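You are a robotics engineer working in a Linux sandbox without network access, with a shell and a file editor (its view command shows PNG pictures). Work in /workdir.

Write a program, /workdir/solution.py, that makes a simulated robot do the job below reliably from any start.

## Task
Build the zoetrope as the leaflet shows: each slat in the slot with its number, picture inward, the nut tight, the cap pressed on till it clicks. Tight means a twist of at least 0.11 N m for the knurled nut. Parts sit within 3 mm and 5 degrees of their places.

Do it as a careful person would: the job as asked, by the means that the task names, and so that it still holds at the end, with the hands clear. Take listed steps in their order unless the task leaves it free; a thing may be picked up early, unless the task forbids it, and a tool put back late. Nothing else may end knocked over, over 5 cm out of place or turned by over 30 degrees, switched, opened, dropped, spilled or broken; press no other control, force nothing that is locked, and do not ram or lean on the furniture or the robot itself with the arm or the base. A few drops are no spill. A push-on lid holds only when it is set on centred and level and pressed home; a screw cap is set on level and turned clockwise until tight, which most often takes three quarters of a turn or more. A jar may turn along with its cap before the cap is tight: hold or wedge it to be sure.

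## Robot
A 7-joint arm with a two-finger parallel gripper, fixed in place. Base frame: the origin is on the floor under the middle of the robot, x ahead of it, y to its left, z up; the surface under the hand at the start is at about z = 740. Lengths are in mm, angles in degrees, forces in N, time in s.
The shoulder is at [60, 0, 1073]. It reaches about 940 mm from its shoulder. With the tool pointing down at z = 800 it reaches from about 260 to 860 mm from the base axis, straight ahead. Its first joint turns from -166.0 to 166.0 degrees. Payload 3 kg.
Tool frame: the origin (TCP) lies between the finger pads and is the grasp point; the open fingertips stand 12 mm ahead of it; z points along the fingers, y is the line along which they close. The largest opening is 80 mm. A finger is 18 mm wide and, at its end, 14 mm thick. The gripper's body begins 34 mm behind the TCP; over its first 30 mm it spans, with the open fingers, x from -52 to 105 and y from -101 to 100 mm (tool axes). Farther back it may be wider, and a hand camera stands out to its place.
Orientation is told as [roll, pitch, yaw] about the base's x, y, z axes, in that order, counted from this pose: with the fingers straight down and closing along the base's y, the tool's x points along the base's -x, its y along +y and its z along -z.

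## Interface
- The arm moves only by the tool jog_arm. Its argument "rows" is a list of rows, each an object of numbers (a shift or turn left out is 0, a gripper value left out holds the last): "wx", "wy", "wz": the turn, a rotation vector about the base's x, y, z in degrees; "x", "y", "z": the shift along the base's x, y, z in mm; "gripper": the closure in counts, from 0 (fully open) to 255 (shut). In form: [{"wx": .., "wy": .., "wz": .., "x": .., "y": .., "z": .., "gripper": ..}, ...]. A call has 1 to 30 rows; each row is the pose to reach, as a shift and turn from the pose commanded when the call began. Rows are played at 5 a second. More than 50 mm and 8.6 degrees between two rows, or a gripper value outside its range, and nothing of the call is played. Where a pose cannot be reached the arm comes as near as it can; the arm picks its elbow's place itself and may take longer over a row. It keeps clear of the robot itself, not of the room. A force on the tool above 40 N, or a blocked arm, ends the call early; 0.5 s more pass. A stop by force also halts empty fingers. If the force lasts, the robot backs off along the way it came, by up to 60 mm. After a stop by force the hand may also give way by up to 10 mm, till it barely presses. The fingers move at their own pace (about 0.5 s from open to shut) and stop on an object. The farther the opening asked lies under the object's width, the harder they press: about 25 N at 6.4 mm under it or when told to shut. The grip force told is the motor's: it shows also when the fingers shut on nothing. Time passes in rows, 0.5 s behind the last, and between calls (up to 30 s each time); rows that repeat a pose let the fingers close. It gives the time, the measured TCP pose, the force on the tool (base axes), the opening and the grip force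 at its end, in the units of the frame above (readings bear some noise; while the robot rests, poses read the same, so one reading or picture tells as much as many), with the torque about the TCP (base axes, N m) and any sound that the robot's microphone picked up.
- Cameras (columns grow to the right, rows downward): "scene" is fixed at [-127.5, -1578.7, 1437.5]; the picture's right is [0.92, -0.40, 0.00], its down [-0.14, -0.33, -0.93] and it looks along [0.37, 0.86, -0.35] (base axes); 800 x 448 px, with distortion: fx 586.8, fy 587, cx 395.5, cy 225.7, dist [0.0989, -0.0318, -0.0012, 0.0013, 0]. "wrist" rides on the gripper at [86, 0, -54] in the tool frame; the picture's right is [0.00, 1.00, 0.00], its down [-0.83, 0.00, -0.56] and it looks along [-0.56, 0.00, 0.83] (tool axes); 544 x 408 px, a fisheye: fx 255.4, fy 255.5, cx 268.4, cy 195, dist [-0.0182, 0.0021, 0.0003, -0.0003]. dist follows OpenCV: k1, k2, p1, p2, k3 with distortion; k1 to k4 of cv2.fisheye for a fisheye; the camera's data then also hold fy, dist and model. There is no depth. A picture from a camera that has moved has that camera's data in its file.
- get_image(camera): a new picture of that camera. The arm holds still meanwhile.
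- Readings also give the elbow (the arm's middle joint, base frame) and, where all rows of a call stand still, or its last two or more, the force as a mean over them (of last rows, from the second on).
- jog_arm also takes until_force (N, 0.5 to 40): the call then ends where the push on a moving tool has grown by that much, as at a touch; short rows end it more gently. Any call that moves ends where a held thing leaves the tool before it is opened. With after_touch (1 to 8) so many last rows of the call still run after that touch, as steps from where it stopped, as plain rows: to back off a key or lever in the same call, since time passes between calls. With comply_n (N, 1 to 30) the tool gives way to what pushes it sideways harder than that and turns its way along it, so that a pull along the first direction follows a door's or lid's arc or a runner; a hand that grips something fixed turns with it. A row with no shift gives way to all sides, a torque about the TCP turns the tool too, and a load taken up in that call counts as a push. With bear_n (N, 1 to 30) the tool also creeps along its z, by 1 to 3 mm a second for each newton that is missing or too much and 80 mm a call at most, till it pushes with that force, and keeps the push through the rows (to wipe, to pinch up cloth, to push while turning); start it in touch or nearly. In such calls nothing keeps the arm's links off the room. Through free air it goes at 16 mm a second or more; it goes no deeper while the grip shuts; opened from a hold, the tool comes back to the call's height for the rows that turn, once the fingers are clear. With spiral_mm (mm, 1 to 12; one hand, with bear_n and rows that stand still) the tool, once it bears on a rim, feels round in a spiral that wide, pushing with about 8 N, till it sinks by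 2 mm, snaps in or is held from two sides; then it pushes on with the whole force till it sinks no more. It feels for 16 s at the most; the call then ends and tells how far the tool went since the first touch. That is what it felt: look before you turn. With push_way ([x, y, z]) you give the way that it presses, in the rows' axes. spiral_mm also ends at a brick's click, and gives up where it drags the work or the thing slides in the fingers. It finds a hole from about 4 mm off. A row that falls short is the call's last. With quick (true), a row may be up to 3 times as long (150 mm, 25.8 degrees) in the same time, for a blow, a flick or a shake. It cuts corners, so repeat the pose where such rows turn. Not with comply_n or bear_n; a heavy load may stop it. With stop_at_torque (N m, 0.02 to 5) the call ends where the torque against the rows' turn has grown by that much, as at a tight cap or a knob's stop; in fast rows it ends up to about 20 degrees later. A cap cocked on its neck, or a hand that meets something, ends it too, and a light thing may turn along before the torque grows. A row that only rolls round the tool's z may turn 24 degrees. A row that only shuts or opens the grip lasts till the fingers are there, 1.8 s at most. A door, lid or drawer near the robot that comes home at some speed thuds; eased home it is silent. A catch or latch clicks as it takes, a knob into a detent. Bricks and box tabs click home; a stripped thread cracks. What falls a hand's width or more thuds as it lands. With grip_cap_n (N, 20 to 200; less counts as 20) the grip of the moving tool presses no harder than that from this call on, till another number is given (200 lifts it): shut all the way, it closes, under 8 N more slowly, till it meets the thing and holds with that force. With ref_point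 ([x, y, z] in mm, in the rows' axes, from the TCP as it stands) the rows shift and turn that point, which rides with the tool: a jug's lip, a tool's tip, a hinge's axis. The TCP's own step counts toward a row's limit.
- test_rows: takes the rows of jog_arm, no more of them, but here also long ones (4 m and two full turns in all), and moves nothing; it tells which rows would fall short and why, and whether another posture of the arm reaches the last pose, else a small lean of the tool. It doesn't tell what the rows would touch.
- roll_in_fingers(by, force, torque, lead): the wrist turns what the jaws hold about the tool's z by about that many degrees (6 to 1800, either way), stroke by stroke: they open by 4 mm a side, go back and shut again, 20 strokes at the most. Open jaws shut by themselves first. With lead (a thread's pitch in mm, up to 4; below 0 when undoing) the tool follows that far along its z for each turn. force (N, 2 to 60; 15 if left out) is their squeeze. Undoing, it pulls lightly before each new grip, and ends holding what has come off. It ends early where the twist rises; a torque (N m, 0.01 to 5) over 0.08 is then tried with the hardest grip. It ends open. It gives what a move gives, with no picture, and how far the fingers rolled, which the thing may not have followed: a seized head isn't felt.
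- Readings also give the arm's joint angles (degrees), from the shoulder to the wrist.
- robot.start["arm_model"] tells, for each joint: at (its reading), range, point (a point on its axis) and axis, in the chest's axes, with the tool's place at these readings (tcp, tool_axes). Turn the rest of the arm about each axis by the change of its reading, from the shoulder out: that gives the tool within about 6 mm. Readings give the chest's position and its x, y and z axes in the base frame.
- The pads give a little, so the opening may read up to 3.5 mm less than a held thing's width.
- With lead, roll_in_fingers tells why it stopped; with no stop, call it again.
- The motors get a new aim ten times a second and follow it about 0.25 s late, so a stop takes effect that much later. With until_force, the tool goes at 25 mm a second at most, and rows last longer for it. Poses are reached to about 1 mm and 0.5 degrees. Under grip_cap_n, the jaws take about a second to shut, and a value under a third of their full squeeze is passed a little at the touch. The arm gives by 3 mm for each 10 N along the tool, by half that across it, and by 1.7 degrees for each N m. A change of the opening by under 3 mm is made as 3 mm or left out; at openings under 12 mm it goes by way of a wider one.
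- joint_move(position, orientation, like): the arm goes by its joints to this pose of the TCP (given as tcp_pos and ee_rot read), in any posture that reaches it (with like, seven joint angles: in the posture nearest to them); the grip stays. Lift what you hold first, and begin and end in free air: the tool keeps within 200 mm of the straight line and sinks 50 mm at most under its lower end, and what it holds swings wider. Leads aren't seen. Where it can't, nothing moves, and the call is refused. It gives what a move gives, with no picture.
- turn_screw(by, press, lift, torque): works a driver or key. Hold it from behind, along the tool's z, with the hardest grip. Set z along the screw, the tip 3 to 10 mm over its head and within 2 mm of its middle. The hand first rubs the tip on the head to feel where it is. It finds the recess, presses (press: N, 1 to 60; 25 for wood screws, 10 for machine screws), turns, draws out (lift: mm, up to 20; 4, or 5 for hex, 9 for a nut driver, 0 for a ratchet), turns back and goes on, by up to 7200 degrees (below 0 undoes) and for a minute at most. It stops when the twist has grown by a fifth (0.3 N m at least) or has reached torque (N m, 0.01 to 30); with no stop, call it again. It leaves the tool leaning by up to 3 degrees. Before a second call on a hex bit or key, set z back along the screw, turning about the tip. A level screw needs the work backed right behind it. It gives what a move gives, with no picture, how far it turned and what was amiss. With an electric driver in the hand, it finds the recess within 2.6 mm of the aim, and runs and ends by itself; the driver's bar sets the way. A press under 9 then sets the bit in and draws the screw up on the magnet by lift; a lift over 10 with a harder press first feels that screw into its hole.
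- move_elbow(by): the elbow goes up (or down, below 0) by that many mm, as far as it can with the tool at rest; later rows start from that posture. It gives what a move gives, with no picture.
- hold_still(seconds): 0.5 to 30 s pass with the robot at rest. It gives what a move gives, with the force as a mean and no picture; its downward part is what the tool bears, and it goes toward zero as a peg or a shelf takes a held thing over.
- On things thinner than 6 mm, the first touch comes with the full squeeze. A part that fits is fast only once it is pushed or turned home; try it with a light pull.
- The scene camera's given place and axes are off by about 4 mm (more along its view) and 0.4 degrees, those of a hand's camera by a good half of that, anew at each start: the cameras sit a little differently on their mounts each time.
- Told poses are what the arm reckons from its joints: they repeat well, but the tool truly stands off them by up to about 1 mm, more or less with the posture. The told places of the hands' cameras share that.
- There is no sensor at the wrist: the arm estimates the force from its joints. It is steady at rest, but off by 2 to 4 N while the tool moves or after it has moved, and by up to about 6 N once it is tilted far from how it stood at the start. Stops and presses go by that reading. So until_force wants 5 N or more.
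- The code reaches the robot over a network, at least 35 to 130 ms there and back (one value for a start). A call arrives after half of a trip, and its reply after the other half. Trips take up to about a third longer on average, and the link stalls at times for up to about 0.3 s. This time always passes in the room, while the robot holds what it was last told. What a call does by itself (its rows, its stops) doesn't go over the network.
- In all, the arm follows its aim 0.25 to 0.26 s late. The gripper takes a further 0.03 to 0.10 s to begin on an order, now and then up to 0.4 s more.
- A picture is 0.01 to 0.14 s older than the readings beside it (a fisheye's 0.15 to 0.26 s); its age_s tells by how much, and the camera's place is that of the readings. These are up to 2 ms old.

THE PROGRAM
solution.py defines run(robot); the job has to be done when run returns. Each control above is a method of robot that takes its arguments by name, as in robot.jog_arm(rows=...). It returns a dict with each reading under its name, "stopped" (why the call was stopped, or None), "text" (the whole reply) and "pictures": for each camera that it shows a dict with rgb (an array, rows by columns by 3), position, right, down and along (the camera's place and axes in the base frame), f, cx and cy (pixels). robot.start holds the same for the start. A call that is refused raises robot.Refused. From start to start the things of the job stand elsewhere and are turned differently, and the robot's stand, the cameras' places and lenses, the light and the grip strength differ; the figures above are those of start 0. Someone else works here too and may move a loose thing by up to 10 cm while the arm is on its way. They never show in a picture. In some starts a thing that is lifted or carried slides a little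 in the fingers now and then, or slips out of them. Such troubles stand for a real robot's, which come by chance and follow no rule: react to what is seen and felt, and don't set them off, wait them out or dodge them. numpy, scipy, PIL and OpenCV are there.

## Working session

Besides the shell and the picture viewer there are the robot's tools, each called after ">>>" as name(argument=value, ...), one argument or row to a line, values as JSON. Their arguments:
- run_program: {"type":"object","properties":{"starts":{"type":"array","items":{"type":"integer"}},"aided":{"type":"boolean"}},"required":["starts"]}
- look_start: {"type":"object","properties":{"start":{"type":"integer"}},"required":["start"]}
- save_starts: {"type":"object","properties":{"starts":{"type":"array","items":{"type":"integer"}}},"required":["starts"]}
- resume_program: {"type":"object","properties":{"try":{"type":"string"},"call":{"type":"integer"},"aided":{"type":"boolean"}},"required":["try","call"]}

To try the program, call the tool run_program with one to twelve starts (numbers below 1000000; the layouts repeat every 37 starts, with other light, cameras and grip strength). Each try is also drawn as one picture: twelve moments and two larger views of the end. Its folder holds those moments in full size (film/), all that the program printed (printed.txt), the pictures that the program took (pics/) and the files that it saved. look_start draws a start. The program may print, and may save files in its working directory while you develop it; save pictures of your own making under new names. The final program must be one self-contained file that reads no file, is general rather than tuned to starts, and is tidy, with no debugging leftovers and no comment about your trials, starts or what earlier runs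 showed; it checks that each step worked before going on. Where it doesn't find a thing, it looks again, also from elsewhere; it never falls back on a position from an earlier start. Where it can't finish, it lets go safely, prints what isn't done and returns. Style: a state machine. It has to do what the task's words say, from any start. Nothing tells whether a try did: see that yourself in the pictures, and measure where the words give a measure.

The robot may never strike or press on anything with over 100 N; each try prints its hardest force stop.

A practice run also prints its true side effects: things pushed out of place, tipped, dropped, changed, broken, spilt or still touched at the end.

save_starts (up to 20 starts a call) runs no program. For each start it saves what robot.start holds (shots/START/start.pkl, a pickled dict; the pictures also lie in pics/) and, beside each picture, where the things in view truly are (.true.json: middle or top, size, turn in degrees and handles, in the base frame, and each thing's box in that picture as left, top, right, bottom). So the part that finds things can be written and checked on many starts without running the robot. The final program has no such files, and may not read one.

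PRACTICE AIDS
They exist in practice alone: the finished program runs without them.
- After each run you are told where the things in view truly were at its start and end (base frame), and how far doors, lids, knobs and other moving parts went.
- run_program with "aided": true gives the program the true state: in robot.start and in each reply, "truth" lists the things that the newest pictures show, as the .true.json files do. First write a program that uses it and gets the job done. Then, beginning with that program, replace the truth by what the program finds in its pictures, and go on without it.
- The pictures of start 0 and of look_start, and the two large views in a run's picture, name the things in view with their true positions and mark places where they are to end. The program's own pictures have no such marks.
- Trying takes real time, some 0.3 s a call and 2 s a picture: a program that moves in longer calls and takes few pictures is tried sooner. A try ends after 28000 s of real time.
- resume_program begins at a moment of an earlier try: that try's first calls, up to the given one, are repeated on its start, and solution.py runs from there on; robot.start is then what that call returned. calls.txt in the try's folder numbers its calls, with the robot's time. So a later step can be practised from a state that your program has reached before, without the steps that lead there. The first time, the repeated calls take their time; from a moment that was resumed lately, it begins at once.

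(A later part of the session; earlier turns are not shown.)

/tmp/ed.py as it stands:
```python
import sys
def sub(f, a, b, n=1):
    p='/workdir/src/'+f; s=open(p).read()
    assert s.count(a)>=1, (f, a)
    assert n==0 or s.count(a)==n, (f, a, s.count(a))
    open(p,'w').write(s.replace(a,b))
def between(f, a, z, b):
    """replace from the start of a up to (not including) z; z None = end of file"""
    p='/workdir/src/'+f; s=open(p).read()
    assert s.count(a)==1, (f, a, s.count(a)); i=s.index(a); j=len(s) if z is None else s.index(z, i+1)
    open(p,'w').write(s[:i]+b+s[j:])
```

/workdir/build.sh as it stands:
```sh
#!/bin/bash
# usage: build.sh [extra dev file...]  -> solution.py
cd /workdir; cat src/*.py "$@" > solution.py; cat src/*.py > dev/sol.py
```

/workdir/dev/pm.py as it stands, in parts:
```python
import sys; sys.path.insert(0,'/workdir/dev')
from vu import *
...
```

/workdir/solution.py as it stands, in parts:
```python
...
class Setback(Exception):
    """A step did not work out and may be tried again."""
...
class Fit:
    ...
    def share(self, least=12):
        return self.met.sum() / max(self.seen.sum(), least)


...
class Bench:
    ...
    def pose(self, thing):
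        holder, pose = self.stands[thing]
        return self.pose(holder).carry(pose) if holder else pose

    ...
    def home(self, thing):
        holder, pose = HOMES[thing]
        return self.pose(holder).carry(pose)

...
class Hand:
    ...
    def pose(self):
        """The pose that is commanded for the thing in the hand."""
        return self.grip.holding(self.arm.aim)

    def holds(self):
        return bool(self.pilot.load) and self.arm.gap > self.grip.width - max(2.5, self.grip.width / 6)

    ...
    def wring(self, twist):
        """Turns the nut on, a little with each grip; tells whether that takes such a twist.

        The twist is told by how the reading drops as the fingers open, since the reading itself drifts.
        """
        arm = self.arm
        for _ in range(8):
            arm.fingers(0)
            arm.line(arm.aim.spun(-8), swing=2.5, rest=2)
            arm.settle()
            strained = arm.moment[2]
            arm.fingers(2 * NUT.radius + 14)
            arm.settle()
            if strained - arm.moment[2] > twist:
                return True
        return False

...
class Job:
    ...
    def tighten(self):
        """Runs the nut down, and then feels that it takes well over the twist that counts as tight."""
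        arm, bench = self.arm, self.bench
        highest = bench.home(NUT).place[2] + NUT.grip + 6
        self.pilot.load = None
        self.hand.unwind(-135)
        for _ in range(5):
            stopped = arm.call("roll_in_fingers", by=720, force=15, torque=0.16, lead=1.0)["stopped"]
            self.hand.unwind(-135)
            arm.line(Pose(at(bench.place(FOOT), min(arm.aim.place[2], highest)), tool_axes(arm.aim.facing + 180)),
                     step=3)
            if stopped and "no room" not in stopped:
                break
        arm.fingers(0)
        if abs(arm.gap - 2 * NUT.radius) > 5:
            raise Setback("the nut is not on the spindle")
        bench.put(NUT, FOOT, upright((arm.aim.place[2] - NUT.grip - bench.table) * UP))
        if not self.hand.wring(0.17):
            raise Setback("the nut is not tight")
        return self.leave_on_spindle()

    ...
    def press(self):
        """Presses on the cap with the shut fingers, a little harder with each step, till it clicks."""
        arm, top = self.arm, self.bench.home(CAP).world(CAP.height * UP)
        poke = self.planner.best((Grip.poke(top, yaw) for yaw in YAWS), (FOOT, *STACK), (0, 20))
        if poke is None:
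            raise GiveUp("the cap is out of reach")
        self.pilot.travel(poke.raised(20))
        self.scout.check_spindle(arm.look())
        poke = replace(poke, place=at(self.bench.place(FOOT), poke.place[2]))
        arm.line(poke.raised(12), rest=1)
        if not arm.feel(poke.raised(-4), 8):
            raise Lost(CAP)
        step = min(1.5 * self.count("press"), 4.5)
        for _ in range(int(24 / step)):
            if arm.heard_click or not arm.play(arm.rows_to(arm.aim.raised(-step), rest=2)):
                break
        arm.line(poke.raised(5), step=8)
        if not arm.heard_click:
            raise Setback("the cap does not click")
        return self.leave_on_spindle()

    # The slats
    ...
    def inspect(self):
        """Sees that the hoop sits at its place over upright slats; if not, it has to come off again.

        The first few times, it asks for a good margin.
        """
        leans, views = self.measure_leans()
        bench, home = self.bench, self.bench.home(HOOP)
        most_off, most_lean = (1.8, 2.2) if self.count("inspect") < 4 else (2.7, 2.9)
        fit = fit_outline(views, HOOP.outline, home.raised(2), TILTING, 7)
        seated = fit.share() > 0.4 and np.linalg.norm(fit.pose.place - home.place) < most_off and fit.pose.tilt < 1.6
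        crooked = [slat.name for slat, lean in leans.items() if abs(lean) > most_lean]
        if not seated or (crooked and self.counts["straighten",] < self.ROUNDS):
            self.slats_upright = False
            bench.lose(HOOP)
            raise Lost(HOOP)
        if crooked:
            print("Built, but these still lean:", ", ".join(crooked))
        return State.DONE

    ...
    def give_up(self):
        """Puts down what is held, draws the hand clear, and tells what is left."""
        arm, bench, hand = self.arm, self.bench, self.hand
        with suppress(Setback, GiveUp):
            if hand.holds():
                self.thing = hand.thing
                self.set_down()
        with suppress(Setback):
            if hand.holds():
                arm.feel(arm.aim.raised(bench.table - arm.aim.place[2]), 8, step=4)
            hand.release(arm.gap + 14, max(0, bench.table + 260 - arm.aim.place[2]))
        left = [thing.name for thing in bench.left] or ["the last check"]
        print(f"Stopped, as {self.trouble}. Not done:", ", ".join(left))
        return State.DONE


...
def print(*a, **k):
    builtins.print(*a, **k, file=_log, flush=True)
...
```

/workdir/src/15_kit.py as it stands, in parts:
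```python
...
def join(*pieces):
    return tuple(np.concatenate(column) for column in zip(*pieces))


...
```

```bash
cd /workdir && cat src/30_arm.py src/75_pilot.py
```

```text
# ---------------------------------------------------------------- the arm

class Chain:
    """The arm's kinematics, from the model that the robot tells at the start."""

    def __init__(self, start):
        model = start["arm_model"]
        chest = Pose(np.array(start["chest position"], float), np.array(start["chest axes"], float).T)
        self.rest = np.array(model["at"], float)
        self.limits = np.array(model["range"], float)
        self.points = chest.world(np.array(model["point"], float))
        self.axes = unit(np.array(model["axis"], float) @ chest.axes.T)
        self.tool = chest.carry(Pose(np.array(model["tcp"], float), np.array(model["tool_axes"], float).T))
        self.shoulder = self.points[1]
        self.cross = np.array([np.cross(np.eye(3), axis) for axis in self.axes])

    def forward(self, joints):
        """The tool's pose, and each joint's point and axis."""
        spin, shift = np.eye(3), np.zeros(3)
        points, axes = np.empty((7, 3)), np.empty((7, 3))
        for i, a in enumerate(np.radians(joints - self.rest)):
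            points[i], axes[i] = spin @ self.points[i] + shift, spin @ self.axes[i]
            k = self.cross[i]
            spin = spin @ (np.eye(3) + np.sin(a) * k + (1 - np.cos(a)) * k @ k)
            shift = points[i] - spin @ self.points[i]
        return Pose(spin @ self.tool.place + shift, spin @ self.tool.axes), points, axes

    def azimuth(self, point):
        return bearing_of(point - self.shoulder)

    def polar(self, reach, azimuth, z):
        return at(self.shoulder + reach * heading(azimuth), z)

    def spans(self, pose):
        """Whether the wrist of this pose lies within the stretched arm's length."""
        x, y, z = pose.local(self.shoulder) + 207 * UP
        return np.hypot(z, np.hypot(x, y) - 88) < 717.5

    def solve(self, pose, near=None):
        """Elbow-up joint angles for a pose, or None if it is out of reach."""
        if not self.spans(pose):
            return None
        if near is None:
            azimuth = self.azimuth(pose.world(-207 * UP))
            near = [azimuth, 20, 0, 110, 0, 45, wrap(azimuth - bearing_of(pose.axes[:, 1]) + 135) - 45]
        joints = np.array(near, float)
        for _ in range(40):
            tool, points, pivots = self.forward(joints)
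            miss = np.r_[pose.place - tool.place, 200 * np.radians(turn_between(tool.axes, pose.axes)),
                         -30 * np.radians(joints[2])]
            if np.linalg.norm(miss[:6]) < 0.3 and abs(miss[6]) < 3:
                break
            slope = np.vstack([np.cross(pivots, tool.place - points).T, 200 * pivots.T, 30 * np.eye(7)[2]])
            step = np.degrees(np.linalg.solve(slope.T @ slope + 20 * np.eye(7), slope.T @ miss))
            joints += step * min(1.0, 25 / (np.abs(step).max() + 1e-9))
            joints[3] = max(joints[3], 33.0)
        else:
            return None
        margin = np.array([50, 4, 4, 1, 4, 4, 5])
        inside = (joints > self.limits[:, 0] + margin) & (joints < self.limits[:, 1] - margin)
        return joints if inside.all() else None


def straight_way(start, goal, step=25.0, swing=6.0, rest=0):
    """Poses at most step mm and swing degrees apart, with rows of rest at the end."""
    shift, spin = goal.place - start.place, turn_between(start.axes, goal.axes)
    count = int(max(1, np.ceil(np.linalg.norm(shift) / step), np.ceil(np.linalg.norm(spin) / swing)))
    shares = [i / count for i in range(1, count + 1)] + [1.0] * rest
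    return [Pose(start.place + s * shift, turn(s * spin) @ start.axes) for s in shares]


class Arm:
    """Moves in absolute poses: tool is the pose last read, aim the pose last commanded."""

    def __init__(self, robot):
        self.robot = robot
        self.chain = Chain(robot.start)
        self.errors = np.zeros(9)
        self.heard = ""
        self._note(robot.start)
        self.aim = self.tool

    def _note(self, reply):
        roll, lean, yaw = reply["ee_rot"]
        self.reply = reply
        self.tool = Pose(np.array(reply["tcp_pos"], float), tool_axes(yaw, lean, roll))
        self.joints = np.array(reply["joint angles"], float)
        self.moment = np.array(reply["moment"], float)
        self.gap = float(reply["finger_gap"])
        self.heard += "".join(line for line in reply.get("text", "").splitlines() if line.startswith("heard"))
        return reply

    @property
    def heard_click(self):
        return "snap" in self.heard or "click" in self.heard

    def _ask(self, control, **arguments):
        try:
            return self._note(getattr(self.robot, control)(**arguments))
        except self.robot.Refused as refusal:
            raise Setback(f"{control} was refused: {refusal}") from refusal

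    def call(self, control, **arguments):
        """A control that leaves the commanded pose where the tool ends up."""
        self._ask(control, **arguments)
        self.aim = self.tool
        return self.reply

    def play(self, poses, opening=None, **options):
        """Plays poses as rows; tells whether all of them were reached."""
        for first in range(0, len(poses), 30):
            rows = []
            for pose in poses[first:first + 30]:
                values = np.r_[pose.place - self.aim.place, turn_between(self.aim.axes, pose.axes)]
                rows.append(dict(zip(("x", "y", "z", "wx", "wy", "wz"), map(float, values))))
                if opening is not None:
                    rows[-1]["gripper"] = int(round(255 * (1 - min(opening, 80) / 80)))
            reply = self._ask("jog_arm", rows=rows, **options)
            if reply["stopped"] or "out of reach" in reply["text"]:
                self.aim = self.tool
                return False
            self.aim = Pose(pose.place, pose.axes)
        return True

    def follow(self, poses, opening=None):
        """Plays poses through which nothing should be in the way."""
        if not self.play(poses, opening):
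            raise Setback(f"a move ended early: {self.reply['stopped'] or 'out of reach'}")

    def rows_to(self, goal, **pace):
        return straight_way(self.aim, goal, **pace)

    def line(self, goal, opening=None, **pace):
        self.follow(self.rows_to(goal, **pace), opening)

    def through(self, poses):
        self.follow([row for start, goal in zip([self.aim, *poses], poses) for row in straight_way(start, goal, 40)])

    def lift(self, by, **pace):
        self.line(self.aim.raised(by), **pace)

    def feel(self, goal, force, step=2.0):
        """Goes towards a pose; tells whether it met something on the way."""
        return not self.play(self.rows_to(goal, step=step), until_force=force)

    def wipe(self, goal, force):
        """Slides over to a pose while bearing down on what the fingers touch."""
        rows = self.rows_to(replace(goal, place=at(goal.place, self.aim.place[2])), step=6, swing=4)
        self.play(rows, bear_n=force, push_way=[0, 0, -1])
        self.aim = self.tool

    def fingers(self, opening, rows=3):
        self.play([self.aim] * rows, opening)

    def swing_to(self, goal, joints):
        """A move by the joints, which also sets the elbow right; where that is refused, rows go the same way."""
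        angles = Rotation.from_matrix(goal.axes @ TOOL_DOWN).as_euler("xyz", degrees=True)
        try:
            self.call("joint_move", position=goal.place.tolist(), orientation=angles.tolist(), like=joints.tolist())
        except Setback:
            for passed in np.linspace(self.joints, joints, int(np.abs(joints - self.joints).max() / 12) + 2)[1:-1]:
                self.line(self.chain.forward(passed)[0])
            self.line(goal, rest=1)
        if self.reply["stopped"] or np.linalg.norm(self.tool.place - goal.place) > 6:
            raise Setback(f"a swing ended early: {self.reply['stopped'] or 'out of reach'}")
        self.aim = Pose(goal.place, goal.axes)

    def settle(self, seconds=0.5):
        self._ask("hold_still", seconds=seconds)

    def look(self):
        self.settle()
        picture = self.robot.get_image(camera="wrist")["pictures"]["wrist"]
        return View(Shot(picture, self.tool, self.gap), self.errors)


# ---------------------------------------------------------------- moving clear of things

class Pilot:
    """Chooses poses that the arm reaches with room to spare, and takes it there over the top of things.

    Its load is the thing in the hand with the grip on it, told in that thing's frame.
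    """

    def __init__(self, arm, bench):
        self.arm, self.chain, self.bench = arm, arm.chain, bench
        self.load = None

    def room(self, grip, solids):
        """The hand's least distance from the bench and these points; the fingers may come nearer."""
        local = grip.local(solids[np.abs(solids - grip.place).max(1) < 220])
        local[:, 1] = abs(local[:, 1])
        return min(box_distance(local, HAND), 3 * box_distance(local, grip.fingers),
                   grip.place[2] - box_depth(HAND, grip.axes) - self.bench.table)

    def link_room(self, joints, solids):
        """The least distance of the wrist and the forearm from these points."""
        tool, points, pivots = self.chain.forward(joints)
        wrist = points[5]
        near = solids[solids[:, 2] > min(wrist[2], tool.place[2] + 100) - 100]
        return min(cylinder_distance(near, tool.place, tool.axes[:, 2], -290, -105, 45),
                   cylinder_distance(near, wrist, pivots[5], -50, 135, 52),
                   cylinder_distance(near, wrist + 80 * pivots[5], pivots[4], -180, 0, 50),
                   cylinder_distance(near, wrist, pivots[4], -400, -100, 60),
                   wrist[2] - 70 - self.bench.table)

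    def reaches(self, poses, solids=np.zeros((1, 3))):
        for pose in poses:
            joints = self.chain.solve(pose)
            if joints is None or self.link_room(joints, solids) < 5:
                return False
        return True

    def choose(self, grips, without=(), rises=(0,), least=4, accept=lambda grip: True):
        """The least disliked grip that has room and is in reach at all these rises; None if there is none."""
        solids, best = self.bench.solids(without), None
        for grip in sorted(grips, key=lambda grip: grip.cost):
            if best and grip.cost >= best.cost:
                break
            way = [grip.backed(rise) for rise in rises]
            if not all(map(self.chain.spans, way)):
                continue
            room = min(self.room(pose, solids) for pose in (*way, way[0].backed(45), way[0].backed(90)))
            grip = grip.dearer(max(25 - room, 0) ** 2 / 8)
            if room > least and (not best or grip.cost < best.cost) and self.reaches(way, solids) and accept(grip):
                best = grip
        return best

    def within_reach(self, pose):
        """The nearest pose at this height and azimuth that the arm reaches, spun a little if need be; else None."""
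        inward = heading(self.chain.azimuth(pose.place)) * np.sign(550 - apart(pose.place, self.chain.shoulder))
        changes = sorted(product(range(0, 200, 10), (0, 5, -5, 15, -15)), key=lambda by: by[0] + 3 * abs(by[1]))
        poses = (pose.shifted(by * inward).spun(spin) for by, spin in changes)
        return next((pose for pose in poses if self.chain.solve(pose) is not None), None)

    def aloft(self, pose):
        """The nearest pose within reach that is above everything; None if there is none."""
        return self.within_reach(pose.raised(max(0.0, self.clear_height(pose) - pose.place[2])))

    def _climb(self, pose, height):
        """Poses from here up to a height, straight above it as far as the arm's reach allows."""
        way = [pose]
        for z in np.linspace(pose.place[2], height, int(np.ceil((height - pose.place[2]) / 30)) + 1)[1:]:
            way.append(self.within_reach(way[-1].raised(z - way[-1].place[2])))
            if way[-1] is None:
                return None
        return way

    def clear_height(self, tool):
        """The TCP's height at which the fingers and the load pass over everything but the leaflet."""
        drop = 14.0
        if self.load:
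            thing, grip = self.load
            drop = max(drop, tool.place[2] - grip.holding(tool).world(thing.points)[:, 2].min())
        return self.bench.tallest() + drop + 16

    def _swing_is_clear(self, start, end, solids):
        for joints in np.linspace(start, end, int(np.abs(end - start).max() / 4) + 2):
            tool = self.chain.forward(joints)[0]
            room = min(self.room(Grip(tool.place, tool.axes), solids), self.link_room(joints, solids))
            if self.load:
                thing, grip = self.load
                room = min(room, box_distance(grip.holding(tool).local(solids), thing.box))
            if room < 12:
                return False
        return True

    def _route(self, goal):
        """The way up, the joints to swing through and the way down."""
        arm, solids = self.arm, self.bench.solids()
        solids = solids[solids[:, 2] > self.bench.table + 60]
        lowest = max(self.clear_height(arm.aim), self.clear_height(goal), arm.aim.place[2], goal.place[2])
        for height, via in product(np.arange(lowest, max(1100, lowest + 50), 40), (False, True)):
            up, down = self._climb(arm.aim, height), self._climb(goal, height)
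            end = self.chain.solve(down[-1]) if up and down else None
            if end is None:
                continue
            start = self.chain.solve(up[-1], arm.joints)
            stops = [arm.joints if start is None else start, end]
            if via:
                middle = (stops[0] + end) / 2
                stops.insert(1, np.r_[middle[0], -15, 0, 130, 0, 60, middle[6]])
            if all(self._swing_is_clear(a, b, solids) for a, b in zip(stops, stops[1:])):
                return up, stops, down[::-1]
        raise Setback("there is no clear way to the next pose")

    def travel(self, goal):
        """Goes up, swings across and comes down to a grip; empty fingers take its opening on the way."""
        arm = self.arm
        up, stops, down = self._route(goal)
        arm.through(up[1:])
        if not self.load and abs(arm.gap - goal.opening) > 3:
            arm.fingers(goal.opening, 1)
        legs = [joints for a, b in zip(stops, stops[1:])
                for joints in np.linspace(a, b, int(abs(b[0] - a[0]) / 60) + 2)[1:]]
        for joints in legs[:-1]:
            arm.swing_to(self.chain.forward(joints)[0], joints)
        arm.swing_to(down[0], legs[-1])
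        arm.through(down[1:])
```

```bash
cd /workdir && cat > /tmp/e.py <<'EOF'
import sys; sys.path.insert(0,'/workdir/dev')
from ed import *
sub('90_job', '''        with suppress(Setback, GiveUp):
            if hand.holds():
''', '''        with suppress(Setback, GiveUp, ValueError):
            if hand.holds():
''')
sub('85_hand', '''        """Turns the nut on, a little with each grip; tells whether that takes such a twist.
''', '''        """Turns the nut on, a little with each grip, till that takes more than such a twist; tells the twist it took.
''')
sub('85_hand', '''                return True
        return False

    def release(''', '''                return strained - arm.moment[2]
        raise Setback("the nut is not tight")

    def release(''')
sub('90_job', '''        if not self.hand.wring(0.17):
            raise Setback("the nut is not tight")
''', '''        print(f"The nut is tight: it takes a twist of {self.hand.wring(0.17):.2f} N m.")
''')
sub('90_job', '''            raise Setback("the cap does not click")
''', '''            raise Setback("the cap does not click")
        print("The cap has clicked.")
''')
sub('90_job', '''        seated = fit.share() > 0.4 and np.linalg.norm(fit.pose.place - home.place) < most_off and fit.pose.tilt < 1.6
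        crooked = [slat.name for slat, lean in leans.items() if abs(lean) > most_lean]
        if not seated or (crooked and self.counts["straighten",] < self.ROUNDS):
''', '''        off, lean = np.linalg.norm(fit.pose.place - home.place), np.nanmax(np.abs([0, *leans.values()]))
        seated = fit.share() > 0.4 and off < most_off and fit.pose.tilt < 1.6
        if not seated or (lean > most_lean and self.counts["straighten",] < self.ROUNDS):
''')
sub('90_job', '''        if crooked:
            print("Built, but these still lean:", ", ".join(crooked))
''', '''        print(f"Built: the hoop is {off:.1f} mm from its place, and the slats lean by up to {lean:.1f} degrees.")
''')
EOF
python3 /tmp/e.py; ./build.sh; awk 'length>120' solution.py; python3 -m pyflakes solution.py 2>&1 | head; grep -n -i 'trial\|earlier run\|start [0-9]\|debug\|todo\|truth\|open(' solution.py; cat src/15_kit.py
```

```text
python3.13: No module named pyflakes
# ---------------------------------------------------------------- the kit
#
# Each thing has its own frame, with z up from the middle of its underside and x to its front. In that frame it tells
#   points:  points on its surface, to keep clear of;
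#   outline: points on its edges, their tangents, and which of them show from an eye;
#   skin:    patches of its surface, as points, normals as long as their areas, and paints (see paint_evidence);
#   rests:   the turns from upright with which it may be laid on the bench, the best first;
#   tips:    the tilts from those at which it may be let go;
#   flips:   the half turns about its middle that leave its outline as it is;
#   stances: the tilts at which it comes to rest on a level, if it is round;
#   grips:   the ways to take hold of it;
#   rise:    how far the hand has to go straight up from there.

def join(*pieces):
    return tuple(np.concatenate(column) for column in zip(*pieces))


def circle_edge(radius, z, count, shows=True):
    return ring(radius, z, count), np.cross(UP, ring(1, 0, count)), np.broadcast_to(shows, count)


def line_edge(points, tangent, shows=True):
    return points, np.broadcast_to(tangent, points.shape), np.broadcast_to(shows, len(points))


def wall_view(eye, radius, z, count):
    """How squarely the eye looks at a round wall, at each point of a ring on it."""
    return (unit(eye - ring(radius, z, count)) * ring(1, 0, count)).sum(1)


def wall_edges(eye, radius, low, high):
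    """The two lines along which a round wall turns away from the eye."""
    distance = max(radius, np.hypot(*eye[:2]))
    graze, heights = np.degrees(np.arccos(radius / distance)), lattice(0, 0, np.arange(low + 2, high - 1, 2))
    return join(*(line_edge(radius * heading(bearing_of(eye) + by) + heights, UP, abs(eye[2] - low) < 4 * distance)
                  for by in (graze, -graze)))


def patches(points, normals, area, paint=0):
    return points, np.broadcast_to(normals * area / len(points), points.shape), np.full(len(points), paint)


def wall_patches(radius, low, high):
    return join(*(patches(ring(radius, z, 14), ring(1, 0, 14), 2 * np.pi * radius * (high - low) / 3)
                  for z in np.interp([0.1, 0.5, 0.9], [0, 1], [low, high])))


def posed(outline, *poses):
    """The outline of things that stand at these poses within a frame."""
    def together(eye):
        pieces = (outline(pose.local(eye)) for pose in poses)
        return join(*((pose.world(points), tangents @ pose.axes.T, shows)
                      for pose, (points, tangents, shows) in zip(poses, pieces)))
    return together


class Thing:
    name = ""
    slots = ()
    rests = flips = (0 * UP,)
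    stances = ()
    tips = (0, 12, -12, 24, -24)
    rise = 45

    @cached_property
    def box(self):
        return np.stack([self.points.min(0), self.points.max(0)], 1).reshape(1, 6)

    @cached_property
    def middle(self):
        return self.box[0, 5] / 2 * UP

    @cached_property
    def straight(self):
        """The grips from straight above."""
        return [grip for grip in self.grips if grip.cost == 0]

    def lying(self, spot, axes):
        """Its pose with these axes, its middle over a spot, and its lowest point as high as that."""
        return Pose(spot - at(axes @ self.middle, (self.points @ axes[2]).min()), axes)


class Round(Thing):
    """A small turned part with a hole through it, which is the same either way up."""
    rests = flips = (0 * UP, 180 * SIDE)
    tips = tuple(range(-36, 37, 6))
    stances = (0, 90)
    slides = True

    def __init__(self, name, tint, radius, height, hole, grip, bevel=0.1):
        self.name, self.tint = name, tint
        self.radius, self.height, self.hole, self.grip, self.bevel = radius, height, hole, grip, bevel

    @cached_property
    def points(self):
        return np.concatenate([ring(r, z) for r in (3, self.radius) for z in (0, self.height)])

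    def rim(self, eye, radius, z, up):
        """The edge of a face that looks up or down."""
        return circle_edge(radius - self.bevel, z, 40, (wall_view(eye, radius, z, 40) > 0) | (up * (eye[2] - z) > 0))

    def bore(self, eye):
        return join(circle_edge(self.hole, self.height, 20, eye[2] > self.height),
                    circle_edge(self.hole, 0, 20, eye[2] < 0))

    def outline(self, eye):
        r, h = self.radius, self.height
        return join(self.rim(eye, r, 0, -1), self.rim(eye, r, h, 1), wall_edges(eye, r, 0, h), self.bore(eye))

    @cached_property
    def skin(self):
        r, h = self.radius, self.height
        return join(wall_patches(r, 0, h), *(patches(ring(0.75 * r, z, 14), up * UP, np.pi * r * r)
                                             for z, up in ((0, -1), (h, 1))))

    @cached_property
    def grips(self):
        """Straight from above; leaning or off its middle, to reach farther; or from any side, to stand it up again."""
        width, slip = 2 * self.radius, min(6.5, self.height / 2 - 1)
        grips = []
        for yaw, lean, off in product(np.arange(0, 360, 7.5), (0, 10, -10, 16, -18, 20, 24, 28, 32, 36, 44),
                                      (0, slip, -slip)):
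            straight = lean == 0 and off == 0
            true = straight or self.slides
            grips.append(Grip(off * heading(yaw) + self.grip * UP, tool_axes(yaw, lean), width + 14, width,
                              15 * (not straight) + 30 * (not true) + abs(lean) + 2 * abs(off), true))
        grips += [Grip(slip * heading(yaw) + (self.grip + 4.5) * UP, tool_axes(yaw, 30), width + 14, width, 130)
                  for yaw in np.arange(0, 360, 3.75)]
        for yaw, lean in product(range(0, 360, 15), range(-180, 180, 3)):
            tilt = min(abs(wrap(lean + rest[1] - 12)) for rest in self.rests)
            grips.append(Grip(self.middle, tool_axes(yaw, lean), width + 14, width, 150 + 6 * max(tilt - 36, 0)))
        return grips


class Fastener(Round):
    """A part for the spindle's tip, which has to be the right way up; from its head it is first laid on its side."""
    rests = flips = Thing.flips
    tips = (*Round.tips, 90, -90, 96, -96, 102, -102, 108, -108, 180)
    stances = (0, 90, 180)
    slides = False


class Nut(Fastener):
    """A knurled disc with a boss under it."""
    stances = (*Fastener.stances, 42)
    BOSS, NECK, UNDERSIDE = 7, 4, 6.5

    def outline(self, eye):
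        r, low, high = self.radius, self.UNDERSIDE, self.height
        points, tangents, shows = join(self.rim(eye, self.BOSS, 0, -1), wall_edges(eye, self.BOSS, 0, self.NECK))
        passing = points + (eye - points) * ((low - points[:, 2:]) / (eye[2] - points[:, 2:] + 1e-9))
        boss = points, tangents, shows & ((eye[2] < low) | (np.hypot(*passing.T[:2]) > r))
        return join(self.rim(eye, r, low, -1), self.rim(eye, r, high, 1), wall_edges(eye, r, low, high), boss,
                    self.bore(eye))

    @cached_property
    def skin(self):
        r, low = self.radius, self.UNDERSIDE
        return join(wall_patches(r, low, self.height), patches(ring(0.75 * r, self.height, 14), UP, np.pi * r * r),
                    patches(ring(0.75 * r, low, 14), -UP, np.pi * r * r), wall_patches(self.BOSS, 0, low))


class Cap(Fastener):
    """A short tube under a dome."""

    def outline(self, eye):
        r, centre = self.radius, (self.height - self.radius) * UP
        sight = unit(eye - centre)
        side = unit(np.cross(UP, sight))
        round_it = ring(1, 0, 40) @ np.array([side, np.cross(sight, side), sight])
        dome = centre + r * round_it, np.cross(sight, round_it), round_it[:, 2] > -0.01
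        return join(self.rim(eye, r, 0, -1), wall_edges(eye, r, 0, centre[2]),
                    circle_edge(self.hole, 0, 20, eye[2] < 0), dome)

    @cached_property
    def skin(self):
        r, wall = self.radius, self.height - self.radius
        domes = (ring(np.sqrt(1 - z * z), z, 14) for z in (0.17, 0.5, 0.87))
        return join(wall_patches(r, 0, wall), patches(ring(0.75 * r, 0, 14), -UP, np.pi * r * r),
                    *(patches(r * dome + wall * UP, dome, 2 * np.pi * r * r / 3) for dome in domes))


class Disk(Round):
    """The drum's slotted floor with its hub; its x points to slot 1."""
    rests = flips = Thing.flips
    tips, stances = Thing.tips, Thing.stances
    RADIUS, FLOOR, RIM, SLOTS = 100.5, 6.2, 14.7, 87.9
    face = np.concatenate([ring(radius, 6.2) for radius in range(20, 82, 6)])

    @cached_property
    def points(self):
        return np.concatenate([ring(r, z) for r, z in ((self.RADIUS, 0), (self.RADIUS, self.RIM), (91, self.RIM),
                                                       (82, self.RIM), (self.radius, self.height), (self.radius, 12))])

    @cached_property
    def slots(self):
        return [upright(self.SLOTS * heading(out) + self.FLOOR * UP, out + 180) for out in range(0, -360, -30)]

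    def floor(self, eye, turned, filled):
        """Points along twelve rays on its floor, and which are hidden by neither the hub nor a filled slot's slat."""
        angle, radius = (m.ravel() for m in np.meshgrid(turned - 30 * np.arange(12), np.arange(34, 76, 4.0)))
        points = radius[:, None] * heading(angle) + self.FLOOR * UP
        sight = (eye - points) / np.linalg.norm((eye - points)[:, :2], axis=1, keepdims=True)
        to_axis = -(points * sight)[:, :2].sum(1)
        miss = radius ** 2 - to_axis ** 2
        hidden = (to_axis > 0) & (miss < self.radius ** 2) & (to_axis * sight[:, 2] < 75)
        wall = points + (to_axis + np.sqrt(self.SLOTS ** 2 - miss))[:, None] * sight
        for slot in filled:
            _, side, up = slot.local(wall).T
            hidden |= (wall[:, :2] @ slot.place[:2] > 0) & (abs(side) < 24) & (up < Slat.HEIGHT + 4)
        return points, heading(angle), ~hidden

    def outline(self, eye, filled=()):
        """The dark lines between the sectors of its floor."""
        return self.floor(eye, 15, filled)


class Foot(Thing):
    name = "foot"
    RADIUS, EDGE, TOP, SHOULDER, SPINDLE = 67, 8.3, 22, 112, 137
    points = np.concatenate([ring(RADIUS, EDGE), ring(45, 15), ring(22, TOP),
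                             *(ring(4, z) for z in range(SPINDLE, TOP, -8))])

    def outline(self, eye):
        return circle_edge(self.RADIUS, self.EDGE, 120, wall_view(eye, self.RADIUS, self.EDGE, 120) < 0)


class Hoop(Thing):
    name, tint = "hoop", "red"
    rise = 80
    INNER, OUTER, SKIRT, HEIGHT = 83.4, 98.2, 98.5, 14
    points = np.concatenate([ring(INNER, HEIGHT), ring(91, HEIGHT), ring(SKIRT, HEIGHT), ring(SKIRT, 0)])
    skin = join(patches(ring(86, HEIGHT, 24), UP, 4200), patches(ring(96, HEIGHT, 24), UP, 4200),
                patches(ring(SKIRT, 6, 24), ring(1, 0, 24), 8700))

    def outline(self, eye):
        wall_shows = wall_view(eye, self.OUTER, self.HEIGHT, 90) > -0.1 * unit(eye)[2]
        far = -wall_view(eye, self.INNER, self.HEIGHT, 90)
        return join(circle_edge(self.OUTER, self.HEIGHT, 90, ~wall_shows), circle_edge(self.SKIRT, 0, 90, wall_shows),
                    circle_edge(self.INNER, self.HEIGHT, 90, (far < 0.1) | (far > 0.8)),
                    circle_edge(self.SKIRT - 1, 0, 90, far > 0.85))

    @cached_property
    def grips(self):
        width = self.OUTER - self.INNER
        return [Grip((self.INNER + width / 2) * heading(out) + 17 * UP, tool_axes(out + 90 * side, lean), 34, width,
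                     2 * abs(lean), True) for out, side, lean in product(range(0, 360, 15), (1, -1), (0, 20))]


class Slat(Thing):
    """A picture slat: black, with a white panel on its front that bears a ball of its own hue."""
    rests = (90 * SIDE, -90 * SIDE, 90 * FRONT, -90 * FRONT, 0 * UP)
    flips = (0 * UP, 180 * FRONT, 180 * SIDE, 180 * UP)
    rise = 110
    WIDTH, THICK, HEIGHT, PANEL_BOTTOM, PANEL_TOP = 41, 5, 96, 22, 65.5
    HUES = np.array([2, 16, 32, 50, 80, 127, 169, 194, 228, 268, 306, 341])
    points = lattice([-THICK / 2, THICK / 2], np.linspace(-WIDTH / 2, WIDTH / 2, 7), np.linspace(0, HEIGHT, 11))

    def __init__(self, number):
        self.number, self.name, self.hue = number, f"slat {number}", self.HUES[number - 1]
        self.ball = np.array([self.THICK / 2, 0, 32.5 + 21.7 * np.sin(np.pi * (number - 1) / 12)])

    @cached_property
    def skin(self):
        """Its front, its back with a small pale numeral near the foot, and its rims."""
        x, y, across = self.THICK / 2, self.WIDTH / 2, [-16, -6, 6, 16]
        return join(patches(lattice(x, across, [4, 10, 92]), FRONT, 850),
                    patches(lattice(x, [-16, 16], [70, 77, 85]), FRONT, 500),
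                    patches(lattice(x, [-14, 14], [26, 35, 44, 53, 61]), FRONT, 900, paint=1),
                    patches(lattice(x, [-14, 0, 14], 17), FRONT, 300, paint=2),
                    patches(self.ball + lattice(0, [-4, 4], [-4, 4]), FRONT, 900, paint=2),
                    patches(lattice(-x, [-16, 16], np.arange(4, 93, 11)), -FRONT, 2200),
                    patches(lattice(-x, 0, [4, 48, 72, 92]), -FRONT, 1200),
                    patches(lattice(-x, [-2, 2], [21, 24, 27]), -FRONT, 300, paint=1),
                    *(patches(lattice(0, side * y, [4, 33, 63, 92]), side * SIDE, 300) for side in (1, -1)),
                    *(patches(lattice(0, [-16, 16], z), up * UP, 130) for z, up in ((0, -1), (self.HEIGHT, 1))))

    def outline(self, eye):
        """The edges of its box that part a face in sight from a hidden one."""
        half, pieces = np.array([self.THICK, self.WIDTH, self.HEIGHT]) / 2, []
        for along, count in enumerate((3, 7, 10)):
            run, others = np.eye(3)[along], np.delete(np.eye(3), along, 0)
            for signs in product((1, -1), repeat=2):
                faces = signs * (others @ (eye - self.middle)) > others @ half
                points = self.middle + half * (signs @ others + np.linspace(-1, 1, count + 2)[1:-1, None] * run)
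                pieces.append(line_edge(points, run, faces.sum() == 1))
        return join(*pieces)

    def close_up(self, eye):
        """Its outline from close by, where the panel's edges outshine the black ones beside them."""
        points, tangents, shows = self.outline(eye)
        x, in_front = self.THICK / 2, eye[0] > self.THICK
        outshone = in_front & (points[:, 2] > 12) & (points[:, 2] < self.PANEL_TOP + 2)
        return join((points, tangents, shows & ~outshone),
                    line_edge(lattice(x, [-18.7, 18.7], np.arange(25, 64, 6)), UP, in_front),
                    line_edge(lattice(x, np.arange(-16, 17, 4), self.PANEL_TOP - 0.3), SIDE, in_front))

    @classmethod
    def head(cls, eye):
        """The outline of its black head while it stands."""
        across, down, back = np.arange(-16, 17, 4), cls.HEIGHT - np.arange(3, 28, 4), -np.sign(eye[0]) * cls.THICK / 2
        sides = (line_edge(lattice(back if side * eye[1] > cls.WIDTH / 2 else -back, side * cls.WIDTH / 2, down), UP)
                 for side in (1, -1))
        return join(line_edge(lattice(back, across, cls.HEIGHT), SIDE),
                    line_edge(lattice(cls.THICK / 2, across, cls.PANEL_TOP), SIDE, eye[0] > 30), *sides)

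    @cached_property
    def grips(self):
        """By its faces, leaning in its plane; or, for when it has fallen, by its edges from the front or the back."""
        leans, depths = (0, 8, -8, 16, -16, 22, -22, 30, 38, 45, -45, -60, 89), ((8, 0), (4, 4), (-3, 60))
        faces = [Grip(np.array([0, off, self.HEIGHT - depth]), tool_axes(90 * side, lean), 22, self.THICK,
                      abs(lean) + 30 * (abs(lean) > 22) + abs(off) + cost, True)
                 for side, lean, off, (depth, cost) in product((1, -1), leans, (0, 10, -10), depths)]
        slants, heights = (-48, -56, -68, -89, 72, 89, -115), (68, 82, 90, 48, 28, 6)
        edges = [Grip(height * UP - 9 * tool_axes(yaw, lean)[:, 2], tool_axes(yaw, lean), self.WIDTH + 18, self.WIDTH,
                      60 + abs(height - 68) / 2 + abs(abs(lean) - 50) / 4)
                 for yaw, lean, height in product((0, 180), slants, heights)]
        return faces + edges

    @cached_property
    def pinches(self):
        """Grips on its very top, which may lean across it, with the opening that just cages it."""
        poses = ((tool_axes(90 * side, 0, roll), np.radians(roll))
                 for side, roll in product((1, -1), (0, 10, -10, 20, -20, 28, -28)))
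        return [Grip((self.HEIGHT - 3) * UP - 8 * axes[:, 2], axes, 24, 6.2 * np.cos(roll) + 6 * abs(np.sin(roll)),
                     2 * abs(np.degrees(roll))) for axes, roll in poses]


class Rack(Thing):
    name = "rack"
    FLOOR, RIM = 6, 19
    points = lattice(np.linspace(-28, 28, 5), np.linspace(-160, 160, 41), RIM)
    slots = [upright(place) for place in lattice(0, np.arange(-130, 131, 52), FLOOR)]


class Leaflet(Thing):
    """The leaflet on its easel; its frame stands in the middle of its lower edge."""
    name = "leaflet"
    WIDTH = 420
    points = np.concatenate([*(lattice(-z / np.sqrt(3), np.linspace(-210, 210, 54), z) for z in range(0, 271, 10)),
                             lattice(np.arange(-195, 0, 15), np.linspace(-210, 210, 28), 3)])


COLUMN = Round("column", "brown", 18, 36, 4.1, grip=26, bevel=0.9)
BEARING = Round("bearing", "grey", 15, 10, 3.9, grip=13.5)
DISK = Disk("disk", "brown", 16, 34, 3.8, grip=28)
COLLAR = Round("collar", "grey", 12, 9, 4.0, grip=13.5)
NUT = Nut("nut", "brass", 14, 14, 3.1, grip=13.5, bevel=0.3)
CAP = Cap("cap", "red", 9, 18, 3.0, grip=16)
FOOT, HOOP, LEAFLET, RACKS = Foot(), Hoop(), Leaflet(), (Rack(), Rack())
STACK = (COLUMN, BEARING, DISK, COLLAR, NUT, CAP)
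SLATS = tuple(Slat(number) for number in range(1, 13))
ORDER = (*STACK, *SLATS, HOOP)

# Each thing's place in the zoetrope: what carries it, and its pose on that.
HOMES = {**{part: (FOOT, upright(z * UP)) for part, z in zip(STACK, (22, 58, 68, 102, 113, 128))},
         **{slat: (DISK, slot) for slat, slot in zip(SLATS, DISK.slots)},
         HOOP: (DISK, upright((Disk.FLOOR + Slat.HEIGHT + 3 - Hoop.HEIGHT) * UP))}
```

```bash
cd /workdir && python3 - <<'EOF'
import ast
src=open('solution.py').read(); t=ast.parse(src)
names={n.id for n in ast.walk(t) if isinstance(n,ast.Name)}|{n.attr for n in ast.walk(t) if isinstance(n,ast.Attribute)}
for n in ast.walk(t):
    if isinstance(n,(ast.FunctionDef,ast.ClassDef)) and n.name not in names and not n.name.startswith('__'): print('unused?',n.name)
    if isinstance(n,(ast.Import,ast.ImportFrom)):
        for a in n.names:
            if (a.asname or a.name) not in names: print('import',a.name)
EOF
rm -rf src_071; cp -r src src_071; wc solution.py
```

```text
unused? fetch
unused? make_room
unused? shift_rack
unused? thread
unused? tighten
unused? unscrew
unused? press
unused? seat_slat
unused? turn_drum
unused? straighten
unused? seat_hoop
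unused? inspect
unused? recover
unused? postpone
unused? give_up
  2789  15877 135483 solution.py
```

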